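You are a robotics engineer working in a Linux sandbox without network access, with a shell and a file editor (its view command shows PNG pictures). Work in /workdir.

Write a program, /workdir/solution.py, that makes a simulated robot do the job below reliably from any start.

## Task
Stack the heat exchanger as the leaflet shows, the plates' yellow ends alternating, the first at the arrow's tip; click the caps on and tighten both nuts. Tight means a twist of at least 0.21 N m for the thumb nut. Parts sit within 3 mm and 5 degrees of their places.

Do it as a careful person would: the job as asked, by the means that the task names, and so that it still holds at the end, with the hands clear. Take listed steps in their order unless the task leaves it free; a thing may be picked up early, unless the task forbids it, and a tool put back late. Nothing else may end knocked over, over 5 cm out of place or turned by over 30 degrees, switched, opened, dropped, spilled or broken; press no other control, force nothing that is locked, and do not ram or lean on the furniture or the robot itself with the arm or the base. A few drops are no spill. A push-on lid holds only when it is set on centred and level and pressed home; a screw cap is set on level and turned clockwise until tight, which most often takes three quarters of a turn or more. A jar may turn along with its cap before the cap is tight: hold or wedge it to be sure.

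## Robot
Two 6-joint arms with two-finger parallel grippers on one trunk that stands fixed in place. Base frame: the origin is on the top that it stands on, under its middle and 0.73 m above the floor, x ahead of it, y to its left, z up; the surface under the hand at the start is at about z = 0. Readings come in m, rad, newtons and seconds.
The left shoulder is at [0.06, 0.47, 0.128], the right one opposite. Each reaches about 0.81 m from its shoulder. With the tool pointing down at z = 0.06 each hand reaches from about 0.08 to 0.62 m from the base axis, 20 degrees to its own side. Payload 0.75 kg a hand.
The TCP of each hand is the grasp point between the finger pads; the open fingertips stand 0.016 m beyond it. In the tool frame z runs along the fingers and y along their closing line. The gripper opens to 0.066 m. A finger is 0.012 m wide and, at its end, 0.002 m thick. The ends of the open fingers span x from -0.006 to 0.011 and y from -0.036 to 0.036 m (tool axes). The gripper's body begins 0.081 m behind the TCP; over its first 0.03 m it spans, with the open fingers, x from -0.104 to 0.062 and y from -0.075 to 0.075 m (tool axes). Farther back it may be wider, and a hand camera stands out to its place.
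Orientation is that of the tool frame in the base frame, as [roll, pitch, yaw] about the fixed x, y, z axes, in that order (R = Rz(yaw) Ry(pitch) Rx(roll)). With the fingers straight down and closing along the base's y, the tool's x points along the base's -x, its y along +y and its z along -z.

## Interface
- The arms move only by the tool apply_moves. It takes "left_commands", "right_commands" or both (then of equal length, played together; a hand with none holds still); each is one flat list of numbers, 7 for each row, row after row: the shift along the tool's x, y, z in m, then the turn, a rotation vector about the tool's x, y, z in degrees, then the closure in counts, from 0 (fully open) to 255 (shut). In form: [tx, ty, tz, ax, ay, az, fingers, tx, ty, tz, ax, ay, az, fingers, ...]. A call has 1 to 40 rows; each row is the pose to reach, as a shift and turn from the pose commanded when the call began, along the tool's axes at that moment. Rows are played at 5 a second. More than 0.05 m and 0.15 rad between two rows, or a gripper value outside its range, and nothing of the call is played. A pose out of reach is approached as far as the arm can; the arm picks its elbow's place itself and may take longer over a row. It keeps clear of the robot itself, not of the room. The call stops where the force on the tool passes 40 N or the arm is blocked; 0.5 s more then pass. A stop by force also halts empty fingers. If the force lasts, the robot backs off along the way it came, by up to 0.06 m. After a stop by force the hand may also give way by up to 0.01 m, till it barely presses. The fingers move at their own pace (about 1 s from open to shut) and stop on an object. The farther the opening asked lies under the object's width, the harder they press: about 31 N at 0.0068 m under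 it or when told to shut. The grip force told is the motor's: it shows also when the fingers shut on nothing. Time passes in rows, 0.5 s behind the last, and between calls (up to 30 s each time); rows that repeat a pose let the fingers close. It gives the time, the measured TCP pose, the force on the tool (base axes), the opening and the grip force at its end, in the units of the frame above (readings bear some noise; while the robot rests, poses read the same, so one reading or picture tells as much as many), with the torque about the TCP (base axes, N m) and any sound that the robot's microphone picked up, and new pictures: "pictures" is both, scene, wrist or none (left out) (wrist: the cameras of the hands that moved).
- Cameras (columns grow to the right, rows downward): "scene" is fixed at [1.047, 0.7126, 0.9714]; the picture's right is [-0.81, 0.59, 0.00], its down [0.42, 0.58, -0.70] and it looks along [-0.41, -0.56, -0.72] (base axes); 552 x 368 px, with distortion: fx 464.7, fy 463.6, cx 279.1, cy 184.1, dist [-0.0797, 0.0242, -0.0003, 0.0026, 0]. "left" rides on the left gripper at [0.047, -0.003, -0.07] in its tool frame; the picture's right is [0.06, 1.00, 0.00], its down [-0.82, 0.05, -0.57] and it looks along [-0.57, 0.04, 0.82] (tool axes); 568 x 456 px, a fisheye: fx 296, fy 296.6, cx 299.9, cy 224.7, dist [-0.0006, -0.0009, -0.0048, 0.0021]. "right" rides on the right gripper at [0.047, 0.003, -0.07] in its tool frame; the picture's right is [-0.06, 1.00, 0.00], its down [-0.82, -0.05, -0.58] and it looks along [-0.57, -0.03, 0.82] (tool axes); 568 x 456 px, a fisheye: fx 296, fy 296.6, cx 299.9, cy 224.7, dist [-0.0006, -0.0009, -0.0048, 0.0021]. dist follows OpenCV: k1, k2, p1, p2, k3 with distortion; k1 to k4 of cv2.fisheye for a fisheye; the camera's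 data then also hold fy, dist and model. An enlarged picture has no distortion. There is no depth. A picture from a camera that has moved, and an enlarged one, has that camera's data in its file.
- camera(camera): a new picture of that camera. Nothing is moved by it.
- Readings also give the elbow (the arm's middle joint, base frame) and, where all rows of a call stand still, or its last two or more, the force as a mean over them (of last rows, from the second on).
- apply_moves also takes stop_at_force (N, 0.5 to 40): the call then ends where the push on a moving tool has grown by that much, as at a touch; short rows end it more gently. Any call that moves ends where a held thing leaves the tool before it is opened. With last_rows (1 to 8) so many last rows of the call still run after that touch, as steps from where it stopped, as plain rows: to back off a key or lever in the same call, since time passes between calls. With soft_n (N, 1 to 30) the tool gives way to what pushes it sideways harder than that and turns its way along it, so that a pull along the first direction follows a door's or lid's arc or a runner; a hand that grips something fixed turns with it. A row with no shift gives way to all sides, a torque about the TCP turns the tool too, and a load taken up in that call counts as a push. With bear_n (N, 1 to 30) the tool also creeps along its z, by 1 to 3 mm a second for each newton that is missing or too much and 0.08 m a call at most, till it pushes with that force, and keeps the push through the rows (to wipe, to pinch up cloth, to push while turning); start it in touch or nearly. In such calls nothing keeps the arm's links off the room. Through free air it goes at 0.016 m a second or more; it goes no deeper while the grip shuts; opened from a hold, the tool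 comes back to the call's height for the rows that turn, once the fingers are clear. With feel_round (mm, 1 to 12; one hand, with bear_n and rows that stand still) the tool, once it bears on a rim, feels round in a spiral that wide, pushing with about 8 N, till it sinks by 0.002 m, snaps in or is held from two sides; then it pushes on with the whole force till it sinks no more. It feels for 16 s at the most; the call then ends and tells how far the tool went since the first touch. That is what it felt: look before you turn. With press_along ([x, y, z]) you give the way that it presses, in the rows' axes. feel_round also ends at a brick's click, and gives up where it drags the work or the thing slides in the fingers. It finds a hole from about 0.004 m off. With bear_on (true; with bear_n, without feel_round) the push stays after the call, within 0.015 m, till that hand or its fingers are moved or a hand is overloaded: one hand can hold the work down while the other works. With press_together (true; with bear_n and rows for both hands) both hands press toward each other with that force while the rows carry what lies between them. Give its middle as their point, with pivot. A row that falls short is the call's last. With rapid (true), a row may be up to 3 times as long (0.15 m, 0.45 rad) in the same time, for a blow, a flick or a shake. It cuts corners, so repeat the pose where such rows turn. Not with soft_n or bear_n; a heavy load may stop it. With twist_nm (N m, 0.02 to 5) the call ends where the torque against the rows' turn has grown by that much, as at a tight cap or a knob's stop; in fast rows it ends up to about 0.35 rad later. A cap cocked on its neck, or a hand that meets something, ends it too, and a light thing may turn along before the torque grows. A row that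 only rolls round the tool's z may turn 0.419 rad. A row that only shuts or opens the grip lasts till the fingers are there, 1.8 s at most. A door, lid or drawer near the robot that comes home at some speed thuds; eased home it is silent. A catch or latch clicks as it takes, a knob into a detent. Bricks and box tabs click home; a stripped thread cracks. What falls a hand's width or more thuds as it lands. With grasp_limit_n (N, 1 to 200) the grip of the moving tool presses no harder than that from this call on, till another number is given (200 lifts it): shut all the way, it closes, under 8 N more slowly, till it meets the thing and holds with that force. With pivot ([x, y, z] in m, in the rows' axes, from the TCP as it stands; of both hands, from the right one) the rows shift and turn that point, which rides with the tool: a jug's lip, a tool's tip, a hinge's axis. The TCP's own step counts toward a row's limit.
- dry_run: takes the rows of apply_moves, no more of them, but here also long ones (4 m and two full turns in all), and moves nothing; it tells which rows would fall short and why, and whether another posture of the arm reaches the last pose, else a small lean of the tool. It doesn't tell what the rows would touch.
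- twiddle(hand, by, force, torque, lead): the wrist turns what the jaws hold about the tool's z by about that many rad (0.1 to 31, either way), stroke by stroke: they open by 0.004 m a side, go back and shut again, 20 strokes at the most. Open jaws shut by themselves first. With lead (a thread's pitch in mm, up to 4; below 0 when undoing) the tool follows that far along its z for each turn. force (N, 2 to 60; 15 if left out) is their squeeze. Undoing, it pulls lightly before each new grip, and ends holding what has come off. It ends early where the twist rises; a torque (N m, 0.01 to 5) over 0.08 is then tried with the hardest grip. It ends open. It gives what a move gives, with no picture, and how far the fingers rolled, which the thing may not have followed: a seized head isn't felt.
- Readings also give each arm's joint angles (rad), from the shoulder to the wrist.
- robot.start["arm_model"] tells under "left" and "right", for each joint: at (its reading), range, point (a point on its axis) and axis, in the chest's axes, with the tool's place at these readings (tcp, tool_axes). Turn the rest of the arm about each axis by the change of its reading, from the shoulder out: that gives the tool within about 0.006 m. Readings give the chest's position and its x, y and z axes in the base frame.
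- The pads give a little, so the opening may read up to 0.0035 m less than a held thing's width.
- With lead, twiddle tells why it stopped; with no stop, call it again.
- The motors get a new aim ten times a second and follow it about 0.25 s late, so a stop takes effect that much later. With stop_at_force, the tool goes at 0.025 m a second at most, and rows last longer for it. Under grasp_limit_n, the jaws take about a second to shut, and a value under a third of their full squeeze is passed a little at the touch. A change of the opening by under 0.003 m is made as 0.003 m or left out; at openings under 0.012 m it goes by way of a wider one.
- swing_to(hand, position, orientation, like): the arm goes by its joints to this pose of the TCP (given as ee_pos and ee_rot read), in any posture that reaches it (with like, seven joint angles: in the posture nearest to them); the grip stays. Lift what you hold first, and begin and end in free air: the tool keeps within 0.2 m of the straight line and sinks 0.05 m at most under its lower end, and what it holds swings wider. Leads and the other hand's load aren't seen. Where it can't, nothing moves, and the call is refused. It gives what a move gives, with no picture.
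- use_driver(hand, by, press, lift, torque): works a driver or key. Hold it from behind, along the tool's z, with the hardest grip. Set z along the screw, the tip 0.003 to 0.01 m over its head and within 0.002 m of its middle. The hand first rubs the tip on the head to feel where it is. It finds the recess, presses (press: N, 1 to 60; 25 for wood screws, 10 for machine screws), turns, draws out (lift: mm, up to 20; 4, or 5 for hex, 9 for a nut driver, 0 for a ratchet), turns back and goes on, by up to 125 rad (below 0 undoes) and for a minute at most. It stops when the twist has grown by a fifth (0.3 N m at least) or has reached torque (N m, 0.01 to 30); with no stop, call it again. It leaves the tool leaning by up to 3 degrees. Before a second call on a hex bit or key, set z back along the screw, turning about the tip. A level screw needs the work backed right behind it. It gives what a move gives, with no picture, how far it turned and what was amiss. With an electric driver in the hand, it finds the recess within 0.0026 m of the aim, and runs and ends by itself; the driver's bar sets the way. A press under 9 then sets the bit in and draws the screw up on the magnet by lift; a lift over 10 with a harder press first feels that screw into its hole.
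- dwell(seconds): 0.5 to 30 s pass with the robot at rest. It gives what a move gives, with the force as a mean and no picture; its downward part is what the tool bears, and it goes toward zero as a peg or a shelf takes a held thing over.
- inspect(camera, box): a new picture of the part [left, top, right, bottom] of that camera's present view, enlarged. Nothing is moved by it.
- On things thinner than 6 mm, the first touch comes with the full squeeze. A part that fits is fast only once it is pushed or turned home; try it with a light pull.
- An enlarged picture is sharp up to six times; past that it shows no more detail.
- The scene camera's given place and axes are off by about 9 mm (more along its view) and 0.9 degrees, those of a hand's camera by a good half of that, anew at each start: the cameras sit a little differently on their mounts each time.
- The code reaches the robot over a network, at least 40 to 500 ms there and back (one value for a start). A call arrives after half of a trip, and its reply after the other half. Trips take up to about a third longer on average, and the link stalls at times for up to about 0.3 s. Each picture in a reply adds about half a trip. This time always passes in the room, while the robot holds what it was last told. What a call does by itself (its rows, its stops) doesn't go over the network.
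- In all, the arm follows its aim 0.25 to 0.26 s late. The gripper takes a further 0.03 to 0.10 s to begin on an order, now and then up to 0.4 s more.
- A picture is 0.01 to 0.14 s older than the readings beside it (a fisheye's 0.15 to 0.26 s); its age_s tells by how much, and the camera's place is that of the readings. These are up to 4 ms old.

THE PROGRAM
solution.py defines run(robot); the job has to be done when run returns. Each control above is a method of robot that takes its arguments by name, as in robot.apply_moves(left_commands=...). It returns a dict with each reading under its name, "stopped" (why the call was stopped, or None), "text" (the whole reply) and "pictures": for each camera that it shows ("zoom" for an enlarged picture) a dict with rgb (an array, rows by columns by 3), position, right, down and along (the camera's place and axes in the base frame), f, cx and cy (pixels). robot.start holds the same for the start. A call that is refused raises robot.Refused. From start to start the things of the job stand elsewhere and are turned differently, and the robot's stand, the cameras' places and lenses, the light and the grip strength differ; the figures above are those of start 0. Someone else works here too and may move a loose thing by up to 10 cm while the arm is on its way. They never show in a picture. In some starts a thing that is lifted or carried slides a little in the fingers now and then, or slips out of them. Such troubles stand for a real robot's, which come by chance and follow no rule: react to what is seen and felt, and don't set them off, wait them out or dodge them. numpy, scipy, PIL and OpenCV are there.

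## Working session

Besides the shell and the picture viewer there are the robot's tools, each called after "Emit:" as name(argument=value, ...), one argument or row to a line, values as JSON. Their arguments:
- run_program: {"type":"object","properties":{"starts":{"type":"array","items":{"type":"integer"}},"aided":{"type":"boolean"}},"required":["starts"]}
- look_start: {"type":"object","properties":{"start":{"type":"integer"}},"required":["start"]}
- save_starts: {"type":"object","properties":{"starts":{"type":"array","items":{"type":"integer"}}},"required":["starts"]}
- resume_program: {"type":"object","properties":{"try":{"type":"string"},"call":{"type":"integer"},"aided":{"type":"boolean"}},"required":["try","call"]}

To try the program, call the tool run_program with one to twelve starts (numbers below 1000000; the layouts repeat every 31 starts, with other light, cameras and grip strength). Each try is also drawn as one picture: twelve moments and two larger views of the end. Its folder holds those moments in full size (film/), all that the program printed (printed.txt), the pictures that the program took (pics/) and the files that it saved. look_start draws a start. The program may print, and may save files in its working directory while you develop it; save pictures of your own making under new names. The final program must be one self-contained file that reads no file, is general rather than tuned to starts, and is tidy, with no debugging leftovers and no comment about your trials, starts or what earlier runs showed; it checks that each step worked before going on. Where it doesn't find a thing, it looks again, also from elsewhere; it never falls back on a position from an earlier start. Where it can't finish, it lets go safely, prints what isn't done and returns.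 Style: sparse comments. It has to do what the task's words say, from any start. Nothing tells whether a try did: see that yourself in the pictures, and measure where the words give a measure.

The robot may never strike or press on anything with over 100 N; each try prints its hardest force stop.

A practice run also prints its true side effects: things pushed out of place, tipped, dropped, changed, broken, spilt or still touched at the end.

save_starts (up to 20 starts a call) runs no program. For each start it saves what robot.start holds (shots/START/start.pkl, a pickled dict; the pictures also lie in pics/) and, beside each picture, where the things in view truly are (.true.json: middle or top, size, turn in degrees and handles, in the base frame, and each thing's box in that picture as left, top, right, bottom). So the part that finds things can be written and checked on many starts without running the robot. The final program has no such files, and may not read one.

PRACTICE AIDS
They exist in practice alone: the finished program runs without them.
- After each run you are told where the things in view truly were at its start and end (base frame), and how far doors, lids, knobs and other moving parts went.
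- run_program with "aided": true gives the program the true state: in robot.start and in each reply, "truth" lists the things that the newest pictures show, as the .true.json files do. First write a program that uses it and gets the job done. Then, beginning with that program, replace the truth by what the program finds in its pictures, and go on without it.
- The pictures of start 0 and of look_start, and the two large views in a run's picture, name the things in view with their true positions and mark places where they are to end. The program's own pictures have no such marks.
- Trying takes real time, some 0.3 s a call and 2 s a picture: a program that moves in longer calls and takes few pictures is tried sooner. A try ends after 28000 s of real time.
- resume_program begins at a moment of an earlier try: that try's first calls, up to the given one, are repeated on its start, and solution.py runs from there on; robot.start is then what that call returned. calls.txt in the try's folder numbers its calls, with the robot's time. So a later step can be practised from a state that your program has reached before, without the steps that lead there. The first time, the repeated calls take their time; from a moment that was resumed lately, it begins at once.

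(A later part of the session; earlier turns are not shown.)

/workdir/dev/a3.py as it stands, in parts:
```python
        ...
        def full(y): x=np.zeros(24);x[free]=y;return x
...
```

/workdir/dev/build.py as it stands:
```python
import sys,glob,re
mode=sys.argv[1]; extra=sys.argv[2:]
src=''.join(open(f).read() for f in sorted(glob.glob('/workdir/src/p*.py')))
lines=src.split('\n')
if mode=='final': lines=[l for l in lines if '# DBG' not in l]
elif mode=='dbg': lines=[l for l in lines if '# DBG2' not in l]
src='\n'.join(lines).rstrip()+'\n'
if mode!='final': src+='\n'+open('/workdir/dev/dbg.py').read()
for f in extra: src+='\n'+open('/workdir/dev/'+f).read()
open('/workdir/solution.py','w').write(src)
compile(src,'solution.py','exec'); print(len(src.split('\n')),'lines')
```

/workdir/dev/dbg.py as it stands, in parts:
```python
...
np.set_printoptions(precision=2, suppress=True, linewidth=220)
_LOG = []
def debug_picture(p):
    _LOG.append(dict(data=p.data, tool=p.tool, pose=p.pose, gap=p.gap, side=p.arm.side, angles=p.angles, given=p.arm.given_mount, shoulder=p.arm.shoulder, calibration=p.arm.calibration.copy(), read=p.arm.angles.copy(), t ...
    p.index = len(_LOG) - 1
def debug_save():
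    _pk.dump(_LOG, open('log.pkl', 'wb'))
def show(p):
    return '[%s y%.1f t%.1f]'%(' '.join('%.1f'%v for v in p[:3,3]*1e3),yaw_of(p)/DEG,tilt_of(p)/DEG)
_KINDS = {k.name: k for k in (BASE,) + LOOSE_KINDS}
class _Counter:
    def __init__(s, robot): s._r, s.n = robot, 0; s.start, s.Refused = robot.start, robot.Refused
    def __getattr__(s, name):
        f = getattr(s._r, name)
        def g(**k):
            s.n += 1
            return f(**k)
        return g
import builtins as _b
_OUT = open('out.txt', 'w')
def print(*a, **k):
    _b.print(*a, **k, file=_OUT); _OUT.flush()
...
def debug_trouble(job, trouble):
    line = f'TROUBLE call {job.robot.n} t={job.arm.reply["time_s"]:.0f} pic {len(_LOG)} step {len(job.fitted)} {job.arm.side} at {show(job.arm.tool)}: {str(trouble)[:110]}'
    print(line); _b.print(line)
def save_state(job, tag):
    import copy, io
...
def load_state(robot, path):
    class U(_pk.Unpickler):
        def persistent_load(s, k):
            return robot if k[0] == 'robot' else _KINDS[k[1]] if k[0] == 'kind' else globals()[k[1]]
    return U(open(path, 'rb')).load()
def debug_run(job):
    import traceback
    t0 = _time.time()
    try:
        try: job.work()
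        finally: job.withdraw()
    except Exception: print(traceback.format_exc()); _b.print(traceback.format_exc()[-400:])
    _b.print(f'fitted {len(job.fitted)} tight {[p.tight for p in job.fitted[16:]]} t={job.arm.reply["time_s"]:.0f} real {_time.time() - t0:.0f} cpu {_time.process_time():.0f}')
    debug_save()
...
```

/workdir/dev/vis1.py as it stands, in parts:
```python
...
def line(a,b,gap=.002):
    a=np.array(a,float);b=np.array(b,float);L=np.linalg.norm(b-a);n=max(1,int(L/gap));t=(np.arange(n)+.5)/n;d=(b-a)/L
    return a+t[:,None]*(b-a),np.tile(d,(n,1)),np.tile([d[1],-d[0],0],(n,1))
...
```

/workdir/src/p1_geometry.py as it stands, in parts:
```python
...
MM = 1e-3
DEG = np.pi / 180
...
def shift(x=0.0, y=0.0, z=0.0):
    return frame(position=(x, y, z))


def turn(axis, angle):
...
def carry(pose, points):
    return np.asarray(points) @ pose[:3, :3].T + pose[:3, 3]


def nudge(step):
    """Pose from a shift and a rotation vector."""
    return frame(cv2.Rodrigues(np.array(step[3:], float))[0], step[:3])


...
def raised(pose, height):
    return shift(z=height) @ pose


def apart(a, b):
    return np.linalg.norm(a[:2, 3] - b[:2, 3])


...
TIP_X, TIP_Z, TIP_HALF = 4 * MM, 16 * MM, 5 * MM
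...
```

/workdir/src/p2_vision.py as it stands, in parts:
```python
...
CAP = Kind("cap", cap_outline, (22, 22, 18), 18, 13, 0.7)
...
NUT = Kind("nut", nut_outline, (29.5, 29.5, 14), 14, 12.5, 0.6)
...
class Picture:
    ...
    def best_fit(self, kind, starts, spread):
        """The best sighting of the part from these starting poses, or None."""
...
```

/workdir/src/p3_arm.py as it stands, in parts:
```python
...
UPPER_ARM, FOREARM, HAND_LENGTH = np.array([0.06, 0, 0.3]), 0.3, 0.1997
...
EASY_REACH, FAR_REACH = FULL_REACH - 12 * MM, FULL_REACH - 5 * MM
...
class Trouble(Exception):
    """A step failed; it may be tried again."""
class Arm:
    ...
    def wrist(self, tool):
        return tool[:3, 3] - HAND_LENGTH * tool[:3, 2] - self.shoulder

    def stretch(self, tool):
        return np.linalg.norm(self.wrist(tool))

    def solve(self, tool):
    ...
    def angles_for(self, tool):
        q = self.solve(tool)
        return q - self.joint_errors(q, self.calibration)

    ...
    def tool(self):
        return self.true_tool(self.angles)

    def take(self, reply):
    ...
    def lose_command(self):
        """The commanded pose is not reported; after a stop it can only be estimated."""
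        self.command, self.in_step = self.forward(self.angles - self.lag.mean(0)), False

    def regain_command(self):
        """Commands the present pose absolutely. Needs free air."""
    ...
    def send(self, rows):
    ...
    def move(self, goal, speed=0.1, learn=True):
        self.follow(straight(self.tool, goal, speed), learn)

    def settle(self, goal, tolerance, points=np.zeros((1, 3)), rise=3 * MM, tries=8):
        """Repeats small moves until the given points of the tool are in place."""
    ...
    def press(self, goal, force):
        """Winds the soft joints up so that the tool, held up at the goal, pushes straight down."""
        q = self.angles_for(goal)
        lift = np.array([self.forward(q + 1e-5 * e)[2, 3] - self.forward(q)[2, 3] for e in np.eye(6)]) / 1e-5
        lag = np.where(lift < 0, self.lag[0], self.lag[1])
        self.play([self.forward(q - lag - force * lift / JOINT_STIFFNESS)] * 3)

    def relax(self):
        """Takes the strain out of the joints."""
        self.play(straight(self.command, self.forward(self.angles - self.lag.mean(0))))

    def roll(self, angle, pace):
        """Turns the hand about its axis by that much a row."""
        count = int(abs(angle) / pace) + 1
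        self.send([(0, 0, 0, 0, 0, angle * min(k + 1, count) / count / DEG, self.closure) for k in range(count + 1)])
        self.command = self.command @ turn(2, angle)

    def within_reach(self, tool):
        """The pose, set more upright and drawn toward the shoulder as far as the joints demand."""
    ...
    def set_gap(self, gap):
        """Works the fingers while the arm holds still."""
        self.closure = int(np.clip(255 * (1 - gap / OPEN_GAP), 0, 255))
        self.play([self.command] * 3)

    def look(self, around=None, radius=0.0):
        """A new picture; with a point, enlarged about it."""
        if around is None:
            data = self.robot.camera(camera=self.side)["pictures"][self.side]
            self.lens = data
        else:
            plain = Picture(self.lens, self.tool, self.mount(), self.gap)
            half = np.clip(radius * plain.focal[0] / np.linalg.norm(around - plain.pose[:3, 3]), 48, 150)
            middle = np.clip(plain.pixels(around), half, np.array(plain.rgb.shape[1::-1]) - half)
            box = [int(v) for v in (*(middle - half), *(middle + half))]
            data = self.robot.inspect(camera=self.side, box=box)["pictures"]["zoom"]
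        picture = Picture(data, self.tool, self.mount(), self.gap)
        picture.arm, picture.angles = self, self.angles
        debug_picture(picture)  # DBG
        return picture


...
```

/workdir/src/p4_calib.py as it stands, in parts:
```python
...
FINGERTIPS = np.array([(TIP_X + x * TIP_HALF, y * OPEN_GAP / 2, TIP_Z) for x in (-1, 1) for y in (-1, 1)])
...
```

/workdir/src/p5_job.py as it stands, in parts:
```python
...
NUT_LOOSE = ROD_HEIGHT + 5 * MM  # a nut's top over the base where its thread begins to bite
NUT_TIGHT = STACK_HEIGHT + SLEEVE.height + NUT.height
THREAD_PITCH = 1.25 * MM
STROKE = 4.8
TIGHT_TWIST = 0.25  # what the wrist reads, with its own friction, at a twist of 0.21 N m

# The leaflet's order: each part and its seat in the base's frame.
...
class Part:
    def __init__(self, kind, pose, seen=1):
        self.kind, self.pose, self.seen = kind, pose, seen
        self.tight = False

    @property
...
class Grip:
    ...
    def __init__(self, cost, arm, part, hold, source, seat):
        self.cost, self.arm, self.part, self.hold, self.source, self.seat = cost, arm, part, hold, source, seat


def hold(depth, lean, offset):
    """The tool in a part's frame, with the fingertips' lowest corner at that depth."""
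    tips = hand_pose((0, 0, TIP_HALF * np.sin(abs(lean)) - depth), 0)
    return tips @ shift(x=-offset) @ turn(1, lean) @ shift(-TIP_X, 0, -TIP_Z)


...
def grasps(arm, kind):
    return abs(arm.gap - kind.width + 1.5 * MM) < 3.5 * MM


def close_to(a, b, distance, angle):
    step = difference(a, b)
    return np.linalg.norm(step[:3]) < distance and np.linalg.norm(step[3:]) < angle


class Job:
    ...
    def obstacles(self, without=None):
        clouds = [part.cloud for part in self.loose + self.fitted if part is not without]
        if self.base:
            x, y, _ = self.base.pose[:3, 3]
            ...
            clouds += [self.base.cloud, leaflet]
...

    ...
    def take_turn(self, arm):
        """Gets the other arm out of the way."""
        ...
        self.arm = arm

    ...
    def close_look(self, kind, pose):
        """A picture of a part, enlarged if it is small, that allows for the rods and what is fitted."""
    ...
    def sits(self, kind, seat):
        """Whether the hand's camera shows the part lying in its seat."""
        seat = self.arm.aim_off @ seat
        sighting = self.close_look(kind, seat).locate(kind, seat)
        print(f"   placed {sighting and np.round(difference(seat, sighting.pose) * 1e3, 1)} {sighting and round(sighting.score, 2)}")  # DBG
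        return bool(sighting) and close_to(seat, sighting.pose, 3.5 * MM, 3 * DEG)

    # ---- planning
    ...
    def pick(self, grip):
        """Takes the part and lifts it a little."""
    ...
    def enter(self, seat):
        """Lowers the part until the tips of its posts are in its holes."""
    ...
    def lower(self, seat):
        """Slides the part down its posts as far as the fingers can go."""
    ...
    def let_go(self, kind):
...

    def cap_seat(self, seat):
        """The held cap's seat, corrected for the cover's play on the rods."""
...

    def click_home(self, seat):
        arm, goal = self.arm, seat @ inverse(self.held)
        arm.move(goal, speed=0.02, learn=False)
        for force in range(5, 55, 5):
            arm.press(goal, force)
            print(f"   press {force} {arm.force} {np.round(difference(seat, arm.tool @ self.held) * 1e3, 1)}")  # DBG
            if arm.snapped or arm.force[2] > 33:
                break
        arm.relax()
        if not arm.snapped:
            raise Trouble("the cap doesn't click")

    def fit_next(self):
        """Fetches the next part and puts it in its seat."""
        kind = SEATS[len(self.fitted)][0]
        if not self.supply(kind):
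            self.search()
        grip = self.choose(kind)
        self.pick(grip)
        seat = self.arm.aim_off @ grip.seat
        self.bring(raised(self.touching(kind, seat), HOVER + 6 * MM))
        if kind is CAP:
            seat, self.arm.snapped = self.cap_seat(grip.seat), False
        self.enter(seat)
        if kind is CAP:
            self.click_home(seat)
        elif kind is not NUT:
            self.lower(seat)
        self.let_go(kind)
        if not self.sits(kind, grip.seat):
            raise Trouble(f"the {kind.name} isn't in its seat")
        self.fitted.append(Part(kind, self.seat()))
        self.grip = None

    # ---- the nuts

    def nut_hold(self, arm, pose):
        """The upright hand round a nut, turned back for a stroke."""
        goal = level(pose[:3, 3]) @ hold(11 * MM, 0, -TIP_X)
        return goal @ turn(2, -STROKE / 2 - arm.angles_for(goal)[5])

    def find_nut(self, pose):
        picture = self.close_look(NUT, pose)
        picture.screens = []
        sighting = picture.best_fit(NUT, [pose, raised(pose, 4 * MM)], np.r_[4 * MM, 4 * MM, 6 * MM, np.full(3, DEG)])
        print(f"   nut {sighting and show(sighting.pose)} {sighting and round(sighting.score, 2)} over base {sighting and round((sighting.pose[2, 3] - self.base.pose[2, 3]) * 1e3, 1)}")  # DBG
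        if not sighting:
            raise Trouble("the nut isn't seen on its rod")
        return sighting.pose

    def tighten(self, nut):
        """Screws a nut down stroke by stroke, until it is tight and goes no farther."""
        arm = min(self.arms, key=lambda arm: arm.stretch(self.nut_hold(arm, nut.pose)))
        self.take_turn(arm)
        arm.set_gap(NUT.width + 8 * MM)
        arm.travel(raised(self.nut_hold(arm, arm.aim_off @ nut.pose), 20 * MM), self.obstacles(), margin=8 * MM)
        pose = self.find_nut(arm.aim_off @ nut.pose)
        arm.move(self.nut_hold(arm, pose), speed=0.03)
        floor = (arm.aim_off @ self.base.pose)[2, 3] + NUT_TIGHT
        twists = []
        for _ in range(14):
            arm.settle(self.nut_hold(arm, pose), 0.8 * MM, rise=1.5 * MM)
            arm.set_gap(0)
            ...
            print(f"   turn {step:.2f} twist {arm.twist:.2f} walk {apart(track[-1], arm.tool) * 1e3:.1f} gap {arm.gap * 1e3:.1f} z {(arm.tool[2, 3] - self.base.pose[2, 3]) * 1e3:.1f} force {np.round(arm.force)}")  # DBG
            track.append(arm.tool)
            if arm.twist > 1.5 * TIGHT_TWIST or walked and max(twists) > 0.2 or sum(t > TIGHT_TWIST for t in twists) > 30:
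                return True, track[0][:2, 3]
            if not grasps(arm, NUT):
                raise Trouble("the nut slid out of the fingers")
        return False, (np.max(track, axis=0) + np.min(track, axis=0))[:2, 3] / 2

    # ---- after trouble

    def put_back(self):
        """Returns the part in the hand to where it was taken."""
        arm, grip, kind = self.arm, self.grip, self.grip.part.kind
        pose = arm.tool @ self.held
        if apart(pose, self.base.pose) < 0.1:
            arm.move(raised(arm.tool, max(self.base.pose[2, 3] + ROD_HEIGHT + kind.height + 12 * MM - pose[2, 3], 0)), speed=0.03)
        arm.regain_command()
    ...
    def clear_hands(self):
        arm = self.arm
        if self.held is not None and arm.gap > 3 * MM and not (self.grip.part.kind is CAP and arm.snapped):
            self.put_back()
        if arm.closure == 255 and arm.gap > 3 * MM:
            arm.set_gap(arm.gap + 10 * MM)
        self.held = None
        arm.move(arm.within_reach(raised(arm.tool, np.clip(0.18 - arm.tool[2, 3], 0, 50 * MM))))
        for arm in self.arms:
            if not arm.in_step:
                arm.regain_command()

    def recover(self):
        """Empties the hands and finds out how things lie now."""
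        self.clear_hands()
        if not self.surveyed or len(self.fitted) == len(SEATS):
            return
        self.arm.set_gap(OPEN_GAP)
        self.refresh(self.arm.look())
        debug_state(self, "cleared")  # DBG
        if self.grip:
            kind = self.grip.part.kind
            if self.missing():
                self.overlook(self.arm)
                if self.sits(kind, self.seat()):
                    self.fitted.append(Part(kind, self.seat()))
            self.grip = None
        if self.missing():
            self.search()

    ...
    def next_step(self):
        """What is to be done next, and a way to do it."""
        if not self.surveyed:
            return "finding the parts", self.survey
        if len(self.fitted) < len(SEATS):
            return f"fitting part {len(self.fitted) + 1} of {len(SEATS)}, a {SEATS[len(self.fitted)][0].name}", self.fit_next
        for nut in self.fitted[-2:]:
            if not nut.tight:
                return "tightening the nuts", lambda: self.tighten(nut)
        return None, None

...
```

```bash
cd /workdir && cp -r src src_bak1 && python3 - <<'E'
import re
p='src/p5_job.py'; s=open(p).read()
def rep(a,b,cnt=1):
    global s
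    assert s.count(a)>=1,(a,s.count(a))
    s=s.replace(a,b) if cnt==0 else s.replace(a,b,cnt)
rep('''STROKE = 4.8
TIGHT_TWIST = 0.25  # what the wrist reads, with its own friction, at a twist of 0.21 N m
''','''STROKE, LONG_STEP, SHORT_STEP = 4.8, 1.6, 0.14
NUT_GAP = 50 * MM
TIGHT_TWIST = 0.21 + 0.06  # as the wrist reads it, with its own friction
''')
rep('''    def __init__(self, kind, pose, seen=1):
        self.kind, self.pose, self.seen = kind, pose, seen
        self.tight = False
''','''    def __init__(self, kind, pose, seen=1, grip=None):
        self.kind, self.pose, self.seen, self.grip = kind, pose, seen, grip
        self.fast = False  # clicked on or screwed tight
''')
rep('''        """Whether the hand's camera shows the part lying in its seat."""''','''        """The part's pose if the hand's camera shows it lying in its seat, else None."""''')
rep('''        return bool(sighting) and close_to(seat, sighting.pose, 3.5 * MM, 3 * DEG)
''','''        return sighting.pose if sighting and close_to(seat, sighting.pose, 3.5 * MM, 3 * DEG) else None
''')
a=s.index('    def click_home(self, seat):'); b=s.index('    def fit_next(self):')
s=s[:a]+s[b:]
rep('''            seat, self.arm.snapped = self.cap_seat(grip.seat), False
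        self.enter(seat)
        if kind is CAP:
            self.click_home(seat)
        elif kind is not NUT:
            self.lower(seat)
        self.let_go(kind)
        if not self.sits(kind, grip.seat):
            raise Trouble(f"the {kind.name} isn't in its seat")
        self.fitted.append(Part(kind, self.seat()))
        self.grip = None
''','''            seat, self.arm.snapped = self.cap_seat(grip.seat), False
        self.enter(seat)
        if kind not in (CAP, NUT):
            self.lower(seat)
        self.let_go(kind)
        if self.sits(kind, grip.seat) is None:
            raise Trouble(f"the {kind.name} isn't in its seat")
        self.fitted.append(Part(kind, self.seat(), grip=grip))
        self.grip = None

    def click(self, cap):
        """Pushes a cap home with the tips of the shut fingers."""
        arm, grip = cap.grip.arm, cap.grip
        corners = carry(grip.hold, FINGERTIPS * (1, 0, 1))
        push = shift(*-corners[corners[:, 2] < corners[:, 2].min() + 0.1 * MM].mean(0)) @ grip.hold
        above = raised(arm.aim_off @ grip.seat @ push, 20 * MM)
        self.take_turn(arm)
        arm.set_gap(CAP.width + 8 * MM)
        if not close_to(arm.tool, above, 20 * MM, 5 * DEG):
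            arm.travel(arm.within_reach(above), self.obstacles())
        pose = self.sits(CAP, grip.seat)
        if pose is None:
            self.grip = self.fitted.pop().grip
            raise Trouble("the cap has left its nozzle")
        goal = pose @ push
        arm.set_gap(0)
        arm.move(raised(goal, 4 * MM), speed=0.04)
        arm.settle(raised(goal, 4 * MM), MM)
        arm.move(goal, speed=0.02, learn=False)
        for force in range(4, 60, 4):
            if arm.snapped or arm.force[2] > 34:
                break
            arm.press(goal, force)
            print(f"   press {force} {arm.force} {np.round((arm.tool[:3, 3] - goal[:3, 3]) * 1e3, 1)}")  # DBG
        arm.relax()
        arm.move(raised(arm.tool, 30 * MM))
        if not arm.snapped:
            raise Trouble("the cap doesn't click")
        cap.fast = True
''')
a=s.index('    def nut_hold(self, arm, pose):'); b=s.index('    # ---- after trouble')
s=s[:a]+'''    def nut_hold(self, arm, pose, lift=0.0):
        """The hand round a nut, turned back for a stroke. It leans only where the arm would be at full stretch."""
        place = shift(*pose[:2, 3], (arm.aim_off @ self.base.pose)[2, 3] + NUT_TIGHT + lift)
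        upright = hold(12 * MM, 0, -TIP_X)
        axis = np.cross(arm.wrist(place @ upright), Z)
        lean = max(arm.stretch(place @ upright) + 3 * MM - EASY_REACH, 0) / HAND_LENGTH
        goal = place @ nudge(np.r_[0, 0, 0, lean * axis / np.linalg.norm(axis)]) @ upright
        return goal @ turn(2, -STROKE / 2 - arm.angles_for(goal)[5])

    def find_nut(self, nut):
        """The nut's pose on its rod, and how high it stands over the sleeve."""
        loose, travel = self.arm.aim_off @ nut.pose, NUT_LOOSE - NUT_TIGHT
        picture = self.close_look(NUT, loose)
        picture.screens = []
        starts = [raised(loose, -share * travel) for share in (0, 1, 0.5)]
        sighting = picture.best_fit(NUT, starts, np.r_[4 * MM, 4 * MM, 6 * MM, np.full(3, DEG)])
        print(f"   nut {sighting and show(sighting.pose)} {sighting and round(sighting.score, 2)} play {sighting and round((sighting.pose[2, 3] - loose[2, 3] + travel) * 1e3, 1)} stretch {self.arm.stretch(self.arm.tool):.4f} {debug_nut(picture, loose)}")  # DBG
        if not sighting:
            raise Trouble("the nut isn't seen on its rod")
        return sighting.pose, sighting.pose[2, 3] - loose[2, 3] + travel

    def tighten(self, nut):
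        """Screws a nut down stroke by stroke, until it stands against a full twist."""
        arm = min(self.arms, key=lambda arm: np.linalg.norm(nut.pose[:3, 3] - arm.shoulder))
        self.take_turn(arm)
        arm.set_gap(NUT_GAP)
        arm.travel(self.nut_hold(arm, arm.aim_off @ nut.pose, 28 * MM), self.obstacles(), margin=8 * MM)
        pose, play = self.find_nut(nut)
        arm.move(self.nut_hold(arm, pose), speed=0.03)
        twists = []
        for count in range(20):
            arm.settle(self.nut_hold(arm, pose), 0.8 * MM, rise=1.5 * MM)
            arm.set_gap(0)
            arm.relax()
            stalled, pose[:2, 3] = self.stroke(twists, 2 * np.pi * (play - MM) / THREAD_PITCH - count * STROKE)
            arm.relax()
            arm.set_gap(NUT_GAP)
            arm.roll(-STROKE / 2 - arm.solve(arm.command)[5], 0.41)
            if stalled:
                break
        arm.move(self.nut_hold(arm, pose, 28 * MM), speed=0.05)
        if self.find_nut(nut)[1] > 3.5 * MM or not stalled or max(twists[-5:]) < TIGHT_TWIST:
            raise Trouble("the nut isn't tight")
        nut.fast = True

    def stroke(self, twists, free):
        """Turns the gripped nut: in long steps for the angle that it is sure to run free, then in short ones.

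        Tells whether the nut stalled, and the middle that the hand went round.
        """
        arm, turned, track, walks = self.arm, 0, [self.arm.tool], []
        while turned < STROKE - 0.05:
            if not grasps(arm, NUT):
                raise Trouble("the nut isn't between the fingers")
            easy = turned + LONG_STEP < free and max(twists[-2:], default=0) < 0.4 * TIGHT_TWIST
            step = min(STROKE - turned, LONG_STEP if easy else SHORT_STEP)
            arm.roll(step, 0.3)
            turned += step
            twists.append(arm.twist)
            walks.append(max(apart(track[-1], arm.tool) - 2.5 * MM * step, 0))  # the pads roll aside on a nut that stands
            print(f"   turn {step:.2f} twist {arm.twist:.2f} walk {apart(track[-1], arm.tool) * 1e3:.1f} gap {arm.gap * 1e3:.1f} z {(arm.tool[2, 3] - self.base.pose[2, 3]) * 1e3:.1f} force {np.round(arm.force)}")  # DBG
            track.append(arm.tool)
            tight = np.array(twists) > TIGHT_TWIST
            if arm.twist > 1.4 * TIGHT_TWIST or tight.sum() > 25 or sum(walks[-3:]) > (1.2 if tight[-5:].any() else 3) * MM:
                return True, track[0][:2, 3]
        return False, (np.max(track, axis=0) + np.min(track, axis=0))[:2, 3] / 2

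'''+s[b:]
rep('''        if self.held is not None and arm.gap > 3 * MM and not (self.grip.part.kind is CAP and arm.snapped):''','''        if self.held is not None and arm.gap > 3 * MM:''')
rep('''                if self.sits(kind, self.seat()):
                    self.fitted.append(Part(kind, self.seat()))''','''                if self.sits(kind, self.seat()) is not None:
                    self.fitted.append(Part(kind, self.seat(), grip=self.grip))''')
rep('''            return "finding the parts", self.survey
''','''            return "finding the parts", self.survey
        for cap in self.fitted:
            if cap.kind is CAP and not cap.fast:
                return "clicking a cap on", lambda: self.click(cap)
''')
rep('''            if not nut.tight:''','''            if not nut.fast:''')
# a cap may also be dropped onto its nozzle before it is lined up
rep('''            seat, self.arm.snapped = self.cap_seat(grip.seat), False
''','''            seat = self.cap_seat(grip.seat)
''')
rep('''        self.pick(grip)
        seat = self.arm.aim_off''','''        self.pick(grip)
        self.arm.snapped = False
        seat = self.arm.aim_off''')
open(p,'w').write(s)

p='src/p3_arm.py'; s=open(p).read()
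rep('''        self.send([(0, 0, 0, 0, 0, angle * min(k + 1, count) / count / DEG, self.closure) for k in range(count + 1)])
''','''        shares = np.minimum(np.arange(1, count + 1 + (count > 1)) / count, 1)
        self.send([(0, 0, 0, 0, 0, angle * share / DEG, self.closure) for share in shares])
''')
rep('''        debug_picture(picture)  # DBG
''','''        debug_picture(picture)  # DBG
''')
open(p,'w').write(s)

p='dev/dbg.py'; s=open(p).read()
rep('''            s.n += 1
            return f(**k)
''','''            s.n += 1
            r = f(**k)
            if r.get('truth'): _TRUTH[:] = [r['truth']]
            return r
''')
rep('''_LOG = []
''','''_LOG = []
_TRUTH = []
def _things():
    if not _TRUTH: return []
    t = _TRUTH[0]
    return t if isinstance(t, list) else t.get('things', t)
def debug_nut(picture, pose):
    try:
        x = min([x for x in _things() if 'nut' in str(x.get('name', x))], key=lambda x: abs(x['centre'][1] - pose[1, 3]))
        return 'true %s yaw %s' % (x['centre'], [v for k, v in x.items() if 'turn' in k or 'yaw' in k])
    except Exception: return ''
''')
rep('''    print(line); _b.print(line)
''','''    print(line); _b.print(line[:190])
    job.robot.camera(camera='scene')
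''')
rep("{[p.tight for p in job.fitted[16:]]}","{[int(p.fast) for p in job.fitted[10:]]}")
open(p,'w').write(s)
E
echo "def debug_nut(a,b): return ''" >> dev/load.py
cat > dev/e17.py <<'E'
def run(robot):
    import traceback
    job=load_state(_Counter(robot),'/workdir/runs/028_start104/state_556_done.pkl');job.robot.n=620
    try:
        arm=job.arm=job.arms[0]
        for a in job.arms: a.take(robot.start)
        for p in job.fitted: p.fast=True
        arm.lose_command();arm.closure=255;arm.set_gap(50*MM);arm.move(raised(arm.tool,.03));arm.regain_command()
        for nut in (job.fitted[-1],job.fitted[-1],job.fitted[-1],job.fitted[-2],job.fitted[-2],job.fitted[-2]):
            print('== tighten');nut.pose[2,3]=job.base.pose[2,3]+NUT_LOOSE
            try: job.tighten(nut);print('ok')
            except Trouble as t: print('TROUBLE',t);job.recover()
    except Exception: print(traceback.format_exc()); _b.print(traceback.format_exc()[-200:])
    debug_save()
E
python3 dev/build.py dbg e17.py
```

```text
1538 lines
```

Emit:
resume_program(
  try="028_start104",
  call=620,
  aided=true,
)

```text
start 104: the program ran to its end; ended at 1320 s after 128 calls; force stops 0; side effects: none; picture: runs/030_start104/film.png
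truly, at the start (base frame, m): chevron plate middle [0.415, -0.13, 0.023], turned 180.0 degrees; chevron plate middle [0.415, -0.213, 0.023], turned 180.0 degrees; chevron plate middle [0.415, -0.296, 0.023], turned 0.0 degrees; chevron plate middle [0.415, -0.379, 0.023], turned 180.0 degrees; chevron plate middle [0.415, 0.19, 0.023], turned 0.0 degrees; chevron plate middle [0.415, 0.273, 0.023], turned 180.0 degrees; chevron plate middle [0.415, 0.356, 0.023], turned 0.0 degrees; chevron plate middle [0.415, 0.439, 0.023], turned 0.0 degrees; chevron plate middle [0.58, -0.07, 0.023], turned 90.0 degrees; cover plate middle [0.58, 0.13, 0.033], turned 90.0 degrees; spacer sleeve middle [0.555, -0.21, 0.025], turned 90.0 degrees; spacer sleeve middle [0.555, -0.265, 0.025], turned 90.0 degrees; thumb nut middle [0.555, -0.325, 0.019], turned 90.0 degrees; thumb nut middle [0.617, -0.325, 0.019], turned 90.0 degrees; port cap middle [0.55, 0.27, 0.021], turned 90.0 degrees; port cap middle [0.55, 0.325, 0.021], turned 90.0 degrees
truly, at the end (base frame, m): chevron plate middle [0.415, 0.03, 0.047], turned -90.0 degrees; chevron plate middle [0.415, 0.03, 0.055], turned -90.0 degrees; chevron plate middle [0.415, 0.03, 0.039], turned -90.0 degrees; chevron plate middle [0.415, 0.03, 0.043], turned 90.0 degrees; chevron plate middle [0.414, 0.031, 0.059], turned 90.0 degrees; chevron plate middle [0.415, 0.031, 0.032], turned -90.0 degrees; chevron plate middle [0.415, 0.03, 0.051], turned 90.0 degrees; chevron plate middle [0.414, 0.03, 0.028], turned 90.0 degrees; chevron plate middle [0.415, 0.031, 0.035], turned 90.0 degrees; cover plate middle [0.414, 0.031, 0.073], turned 90.0 degrees; spacer sleeve middle [0.415, 0.101, 0.084], turned -167.0 degrees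; spacer sleeve middle [0.415, -0.04, 0.084], turned -2.0 degrees; thumb nut middle [0.414, -0.04, 0.104], turned -59.0 degrees; thumb nut middle [0.415, 0.1, 0.104], turned -78.0 degrees; port cap middle [0.4, 0.068, 0.08], turned 149.0 degrees; port cap middle [0.428, 0.068, 0.08], turned 74.0 degrees
```

```bash
cd /workdir; cat > dev/nuts.sh <<'E'
#!/bin/bash
grep -E "^   (turn|nut )|TROUBLE|^ok|^==|Error" $1 | sed -E 's/ +/ /g; s/ force.*//; s/ gap [0-9.]+//' | awk '{ if ($1=="turn") {t+=$2; if ($2>1) n++; else printf "%s/%s ", $4,$6} else {if (t) printf "[%d long, %.1f turns]\n",n,t/6.283; t=0;n=0; print substr($0,1,170)} }'
E
chmod +x dev/nuts.sh; dev/nuts.sh runs/030_start104/out.txt; grep turn runs/030_start104/out.txt | awk '{print $8,$10}' | uniq | tr '\n' ';' | cut -c1-600
```

```text
== tighten
 nut [420.6 94.0 114.5 y-91.3 t0.2] 0.78 play 1.6 stretch 0.5644 true [0.415, 0.1, 0.105] yaw [-85.0]
0.05/0.2 0.06/0.2 0.04/0.2 0.07/0.2 0.07/0.2 0.07/0.2 0.08/0.2 0.09/0.2 0.10/0.2 0.09/0.3 0.08/0.2 0.07/0.3 0.06/0.2 0.13/0.2 0.10/0.1 0.09/0.1 0.09/0.2 0.13/0.4 0.12/0.2 0.09/0.1 0.13/0.4 0.12/0.2 0.11/0.2 0.16/0.1 0.16/0.1 0.15/0.0 0.18/0.1 0.14/0.0 0.19/0.0 0.18/0.1 0.18/0.0 0.22/0.1 0.20/0.0 0.27/0.0 0.41/0.9 [1 long, 1.0 turns]
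 nut [421.5 94.1 113.1 y-91.3 t0.2] 0.72 play 0.2 stretch 0.5648 true [0.415, 0.1, 0.104] yaw [-78.0]
ok
== tighten
 nut [421.5 94.1 112.8 y-91.3 t0.1] 0.78 play -0.1 stretch 0.5638 true [0.415, 0.1, 0.104] yaw [-78.0]
0.38/1.2 [0 long, 0.0 turns]
 nut [421.1 94.1 112.9 y-91.3 t0.1] 0.78 play -0.0 stretch 0.5651 true [0.415, 0.1, 0.104] yaw [-78.0]
ok
== tighten
 nut [421.1 94.5 113.0 y-91.3 t0.1] 0.76 play 0.1 stretch 0.5652 true [0.415, 0.1, 0.104] yaw [-78.0]
0.36/0.6 0.13/2.3 [0 long, 0.0 turns]
 nut [420.9 94.4 113.1 y-91.3 t0.1] 0.78 play 0.2 stretch 0.5641 true [0.415, 0.1, 0.104] yaw [-78.0]
ok
== tighten
TROUBLE the right hand didn't get to where it was sent
== tighten
 nut [418.4 -45.6 111.5 y-91.2 t0.2] 0.81 play -0.4 stretch 0.5910 true [0.414, -0.04, 0.104] yaw [-59.0]
0.34/0.9 0.12/2.4 [0 long, 0.0 turns]
 nut [418.4 -45.8 111.7 y-91.2 t0.3] 0.82 play -0.2 stretch 0.5912 true [0.414, -0.04, 0.104] yaw [-59.0]
ok
== tighten
 nut [418.5 -45.9 111.5 y-91.2 t0.2] 0.79 play -0.4 stretch 0.5917 true [0.414, -0.04, 0.104] yaw [-59.0]
0.42/1.2 [0 long, 0.0 turns]
 nut [418.1 -46.0 111.6 y-91.2 t0.2] 0.82 play -0.3 stretch 0.5912 true [0.414, -0.04, 0.104] yaw [-59.0]
ok
27.4 91.6;27.4 91.4;27.4 91.5;27.4 91.4;27.4 91.5;27.4 91.0;27.1 91.1;27.1 91.0;27.1 91.3;27.1 91.1;27.1 91.2;27.1 91.1;27.1 91.2;27.1 91.1;27.1 91.0;27.4 91.5;27.4 91.4;27.1 91.4;27.1 91.3;27.1 91.2;27.6 91.4;27.6 90.9;27.8 91.1;27.6 91.3;27.8 92.2;27.1 92.2;27.8 87.7;
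```

```bash
cd /workdir && python3 dev/build.py dbg
```

```text
1523 lines
```

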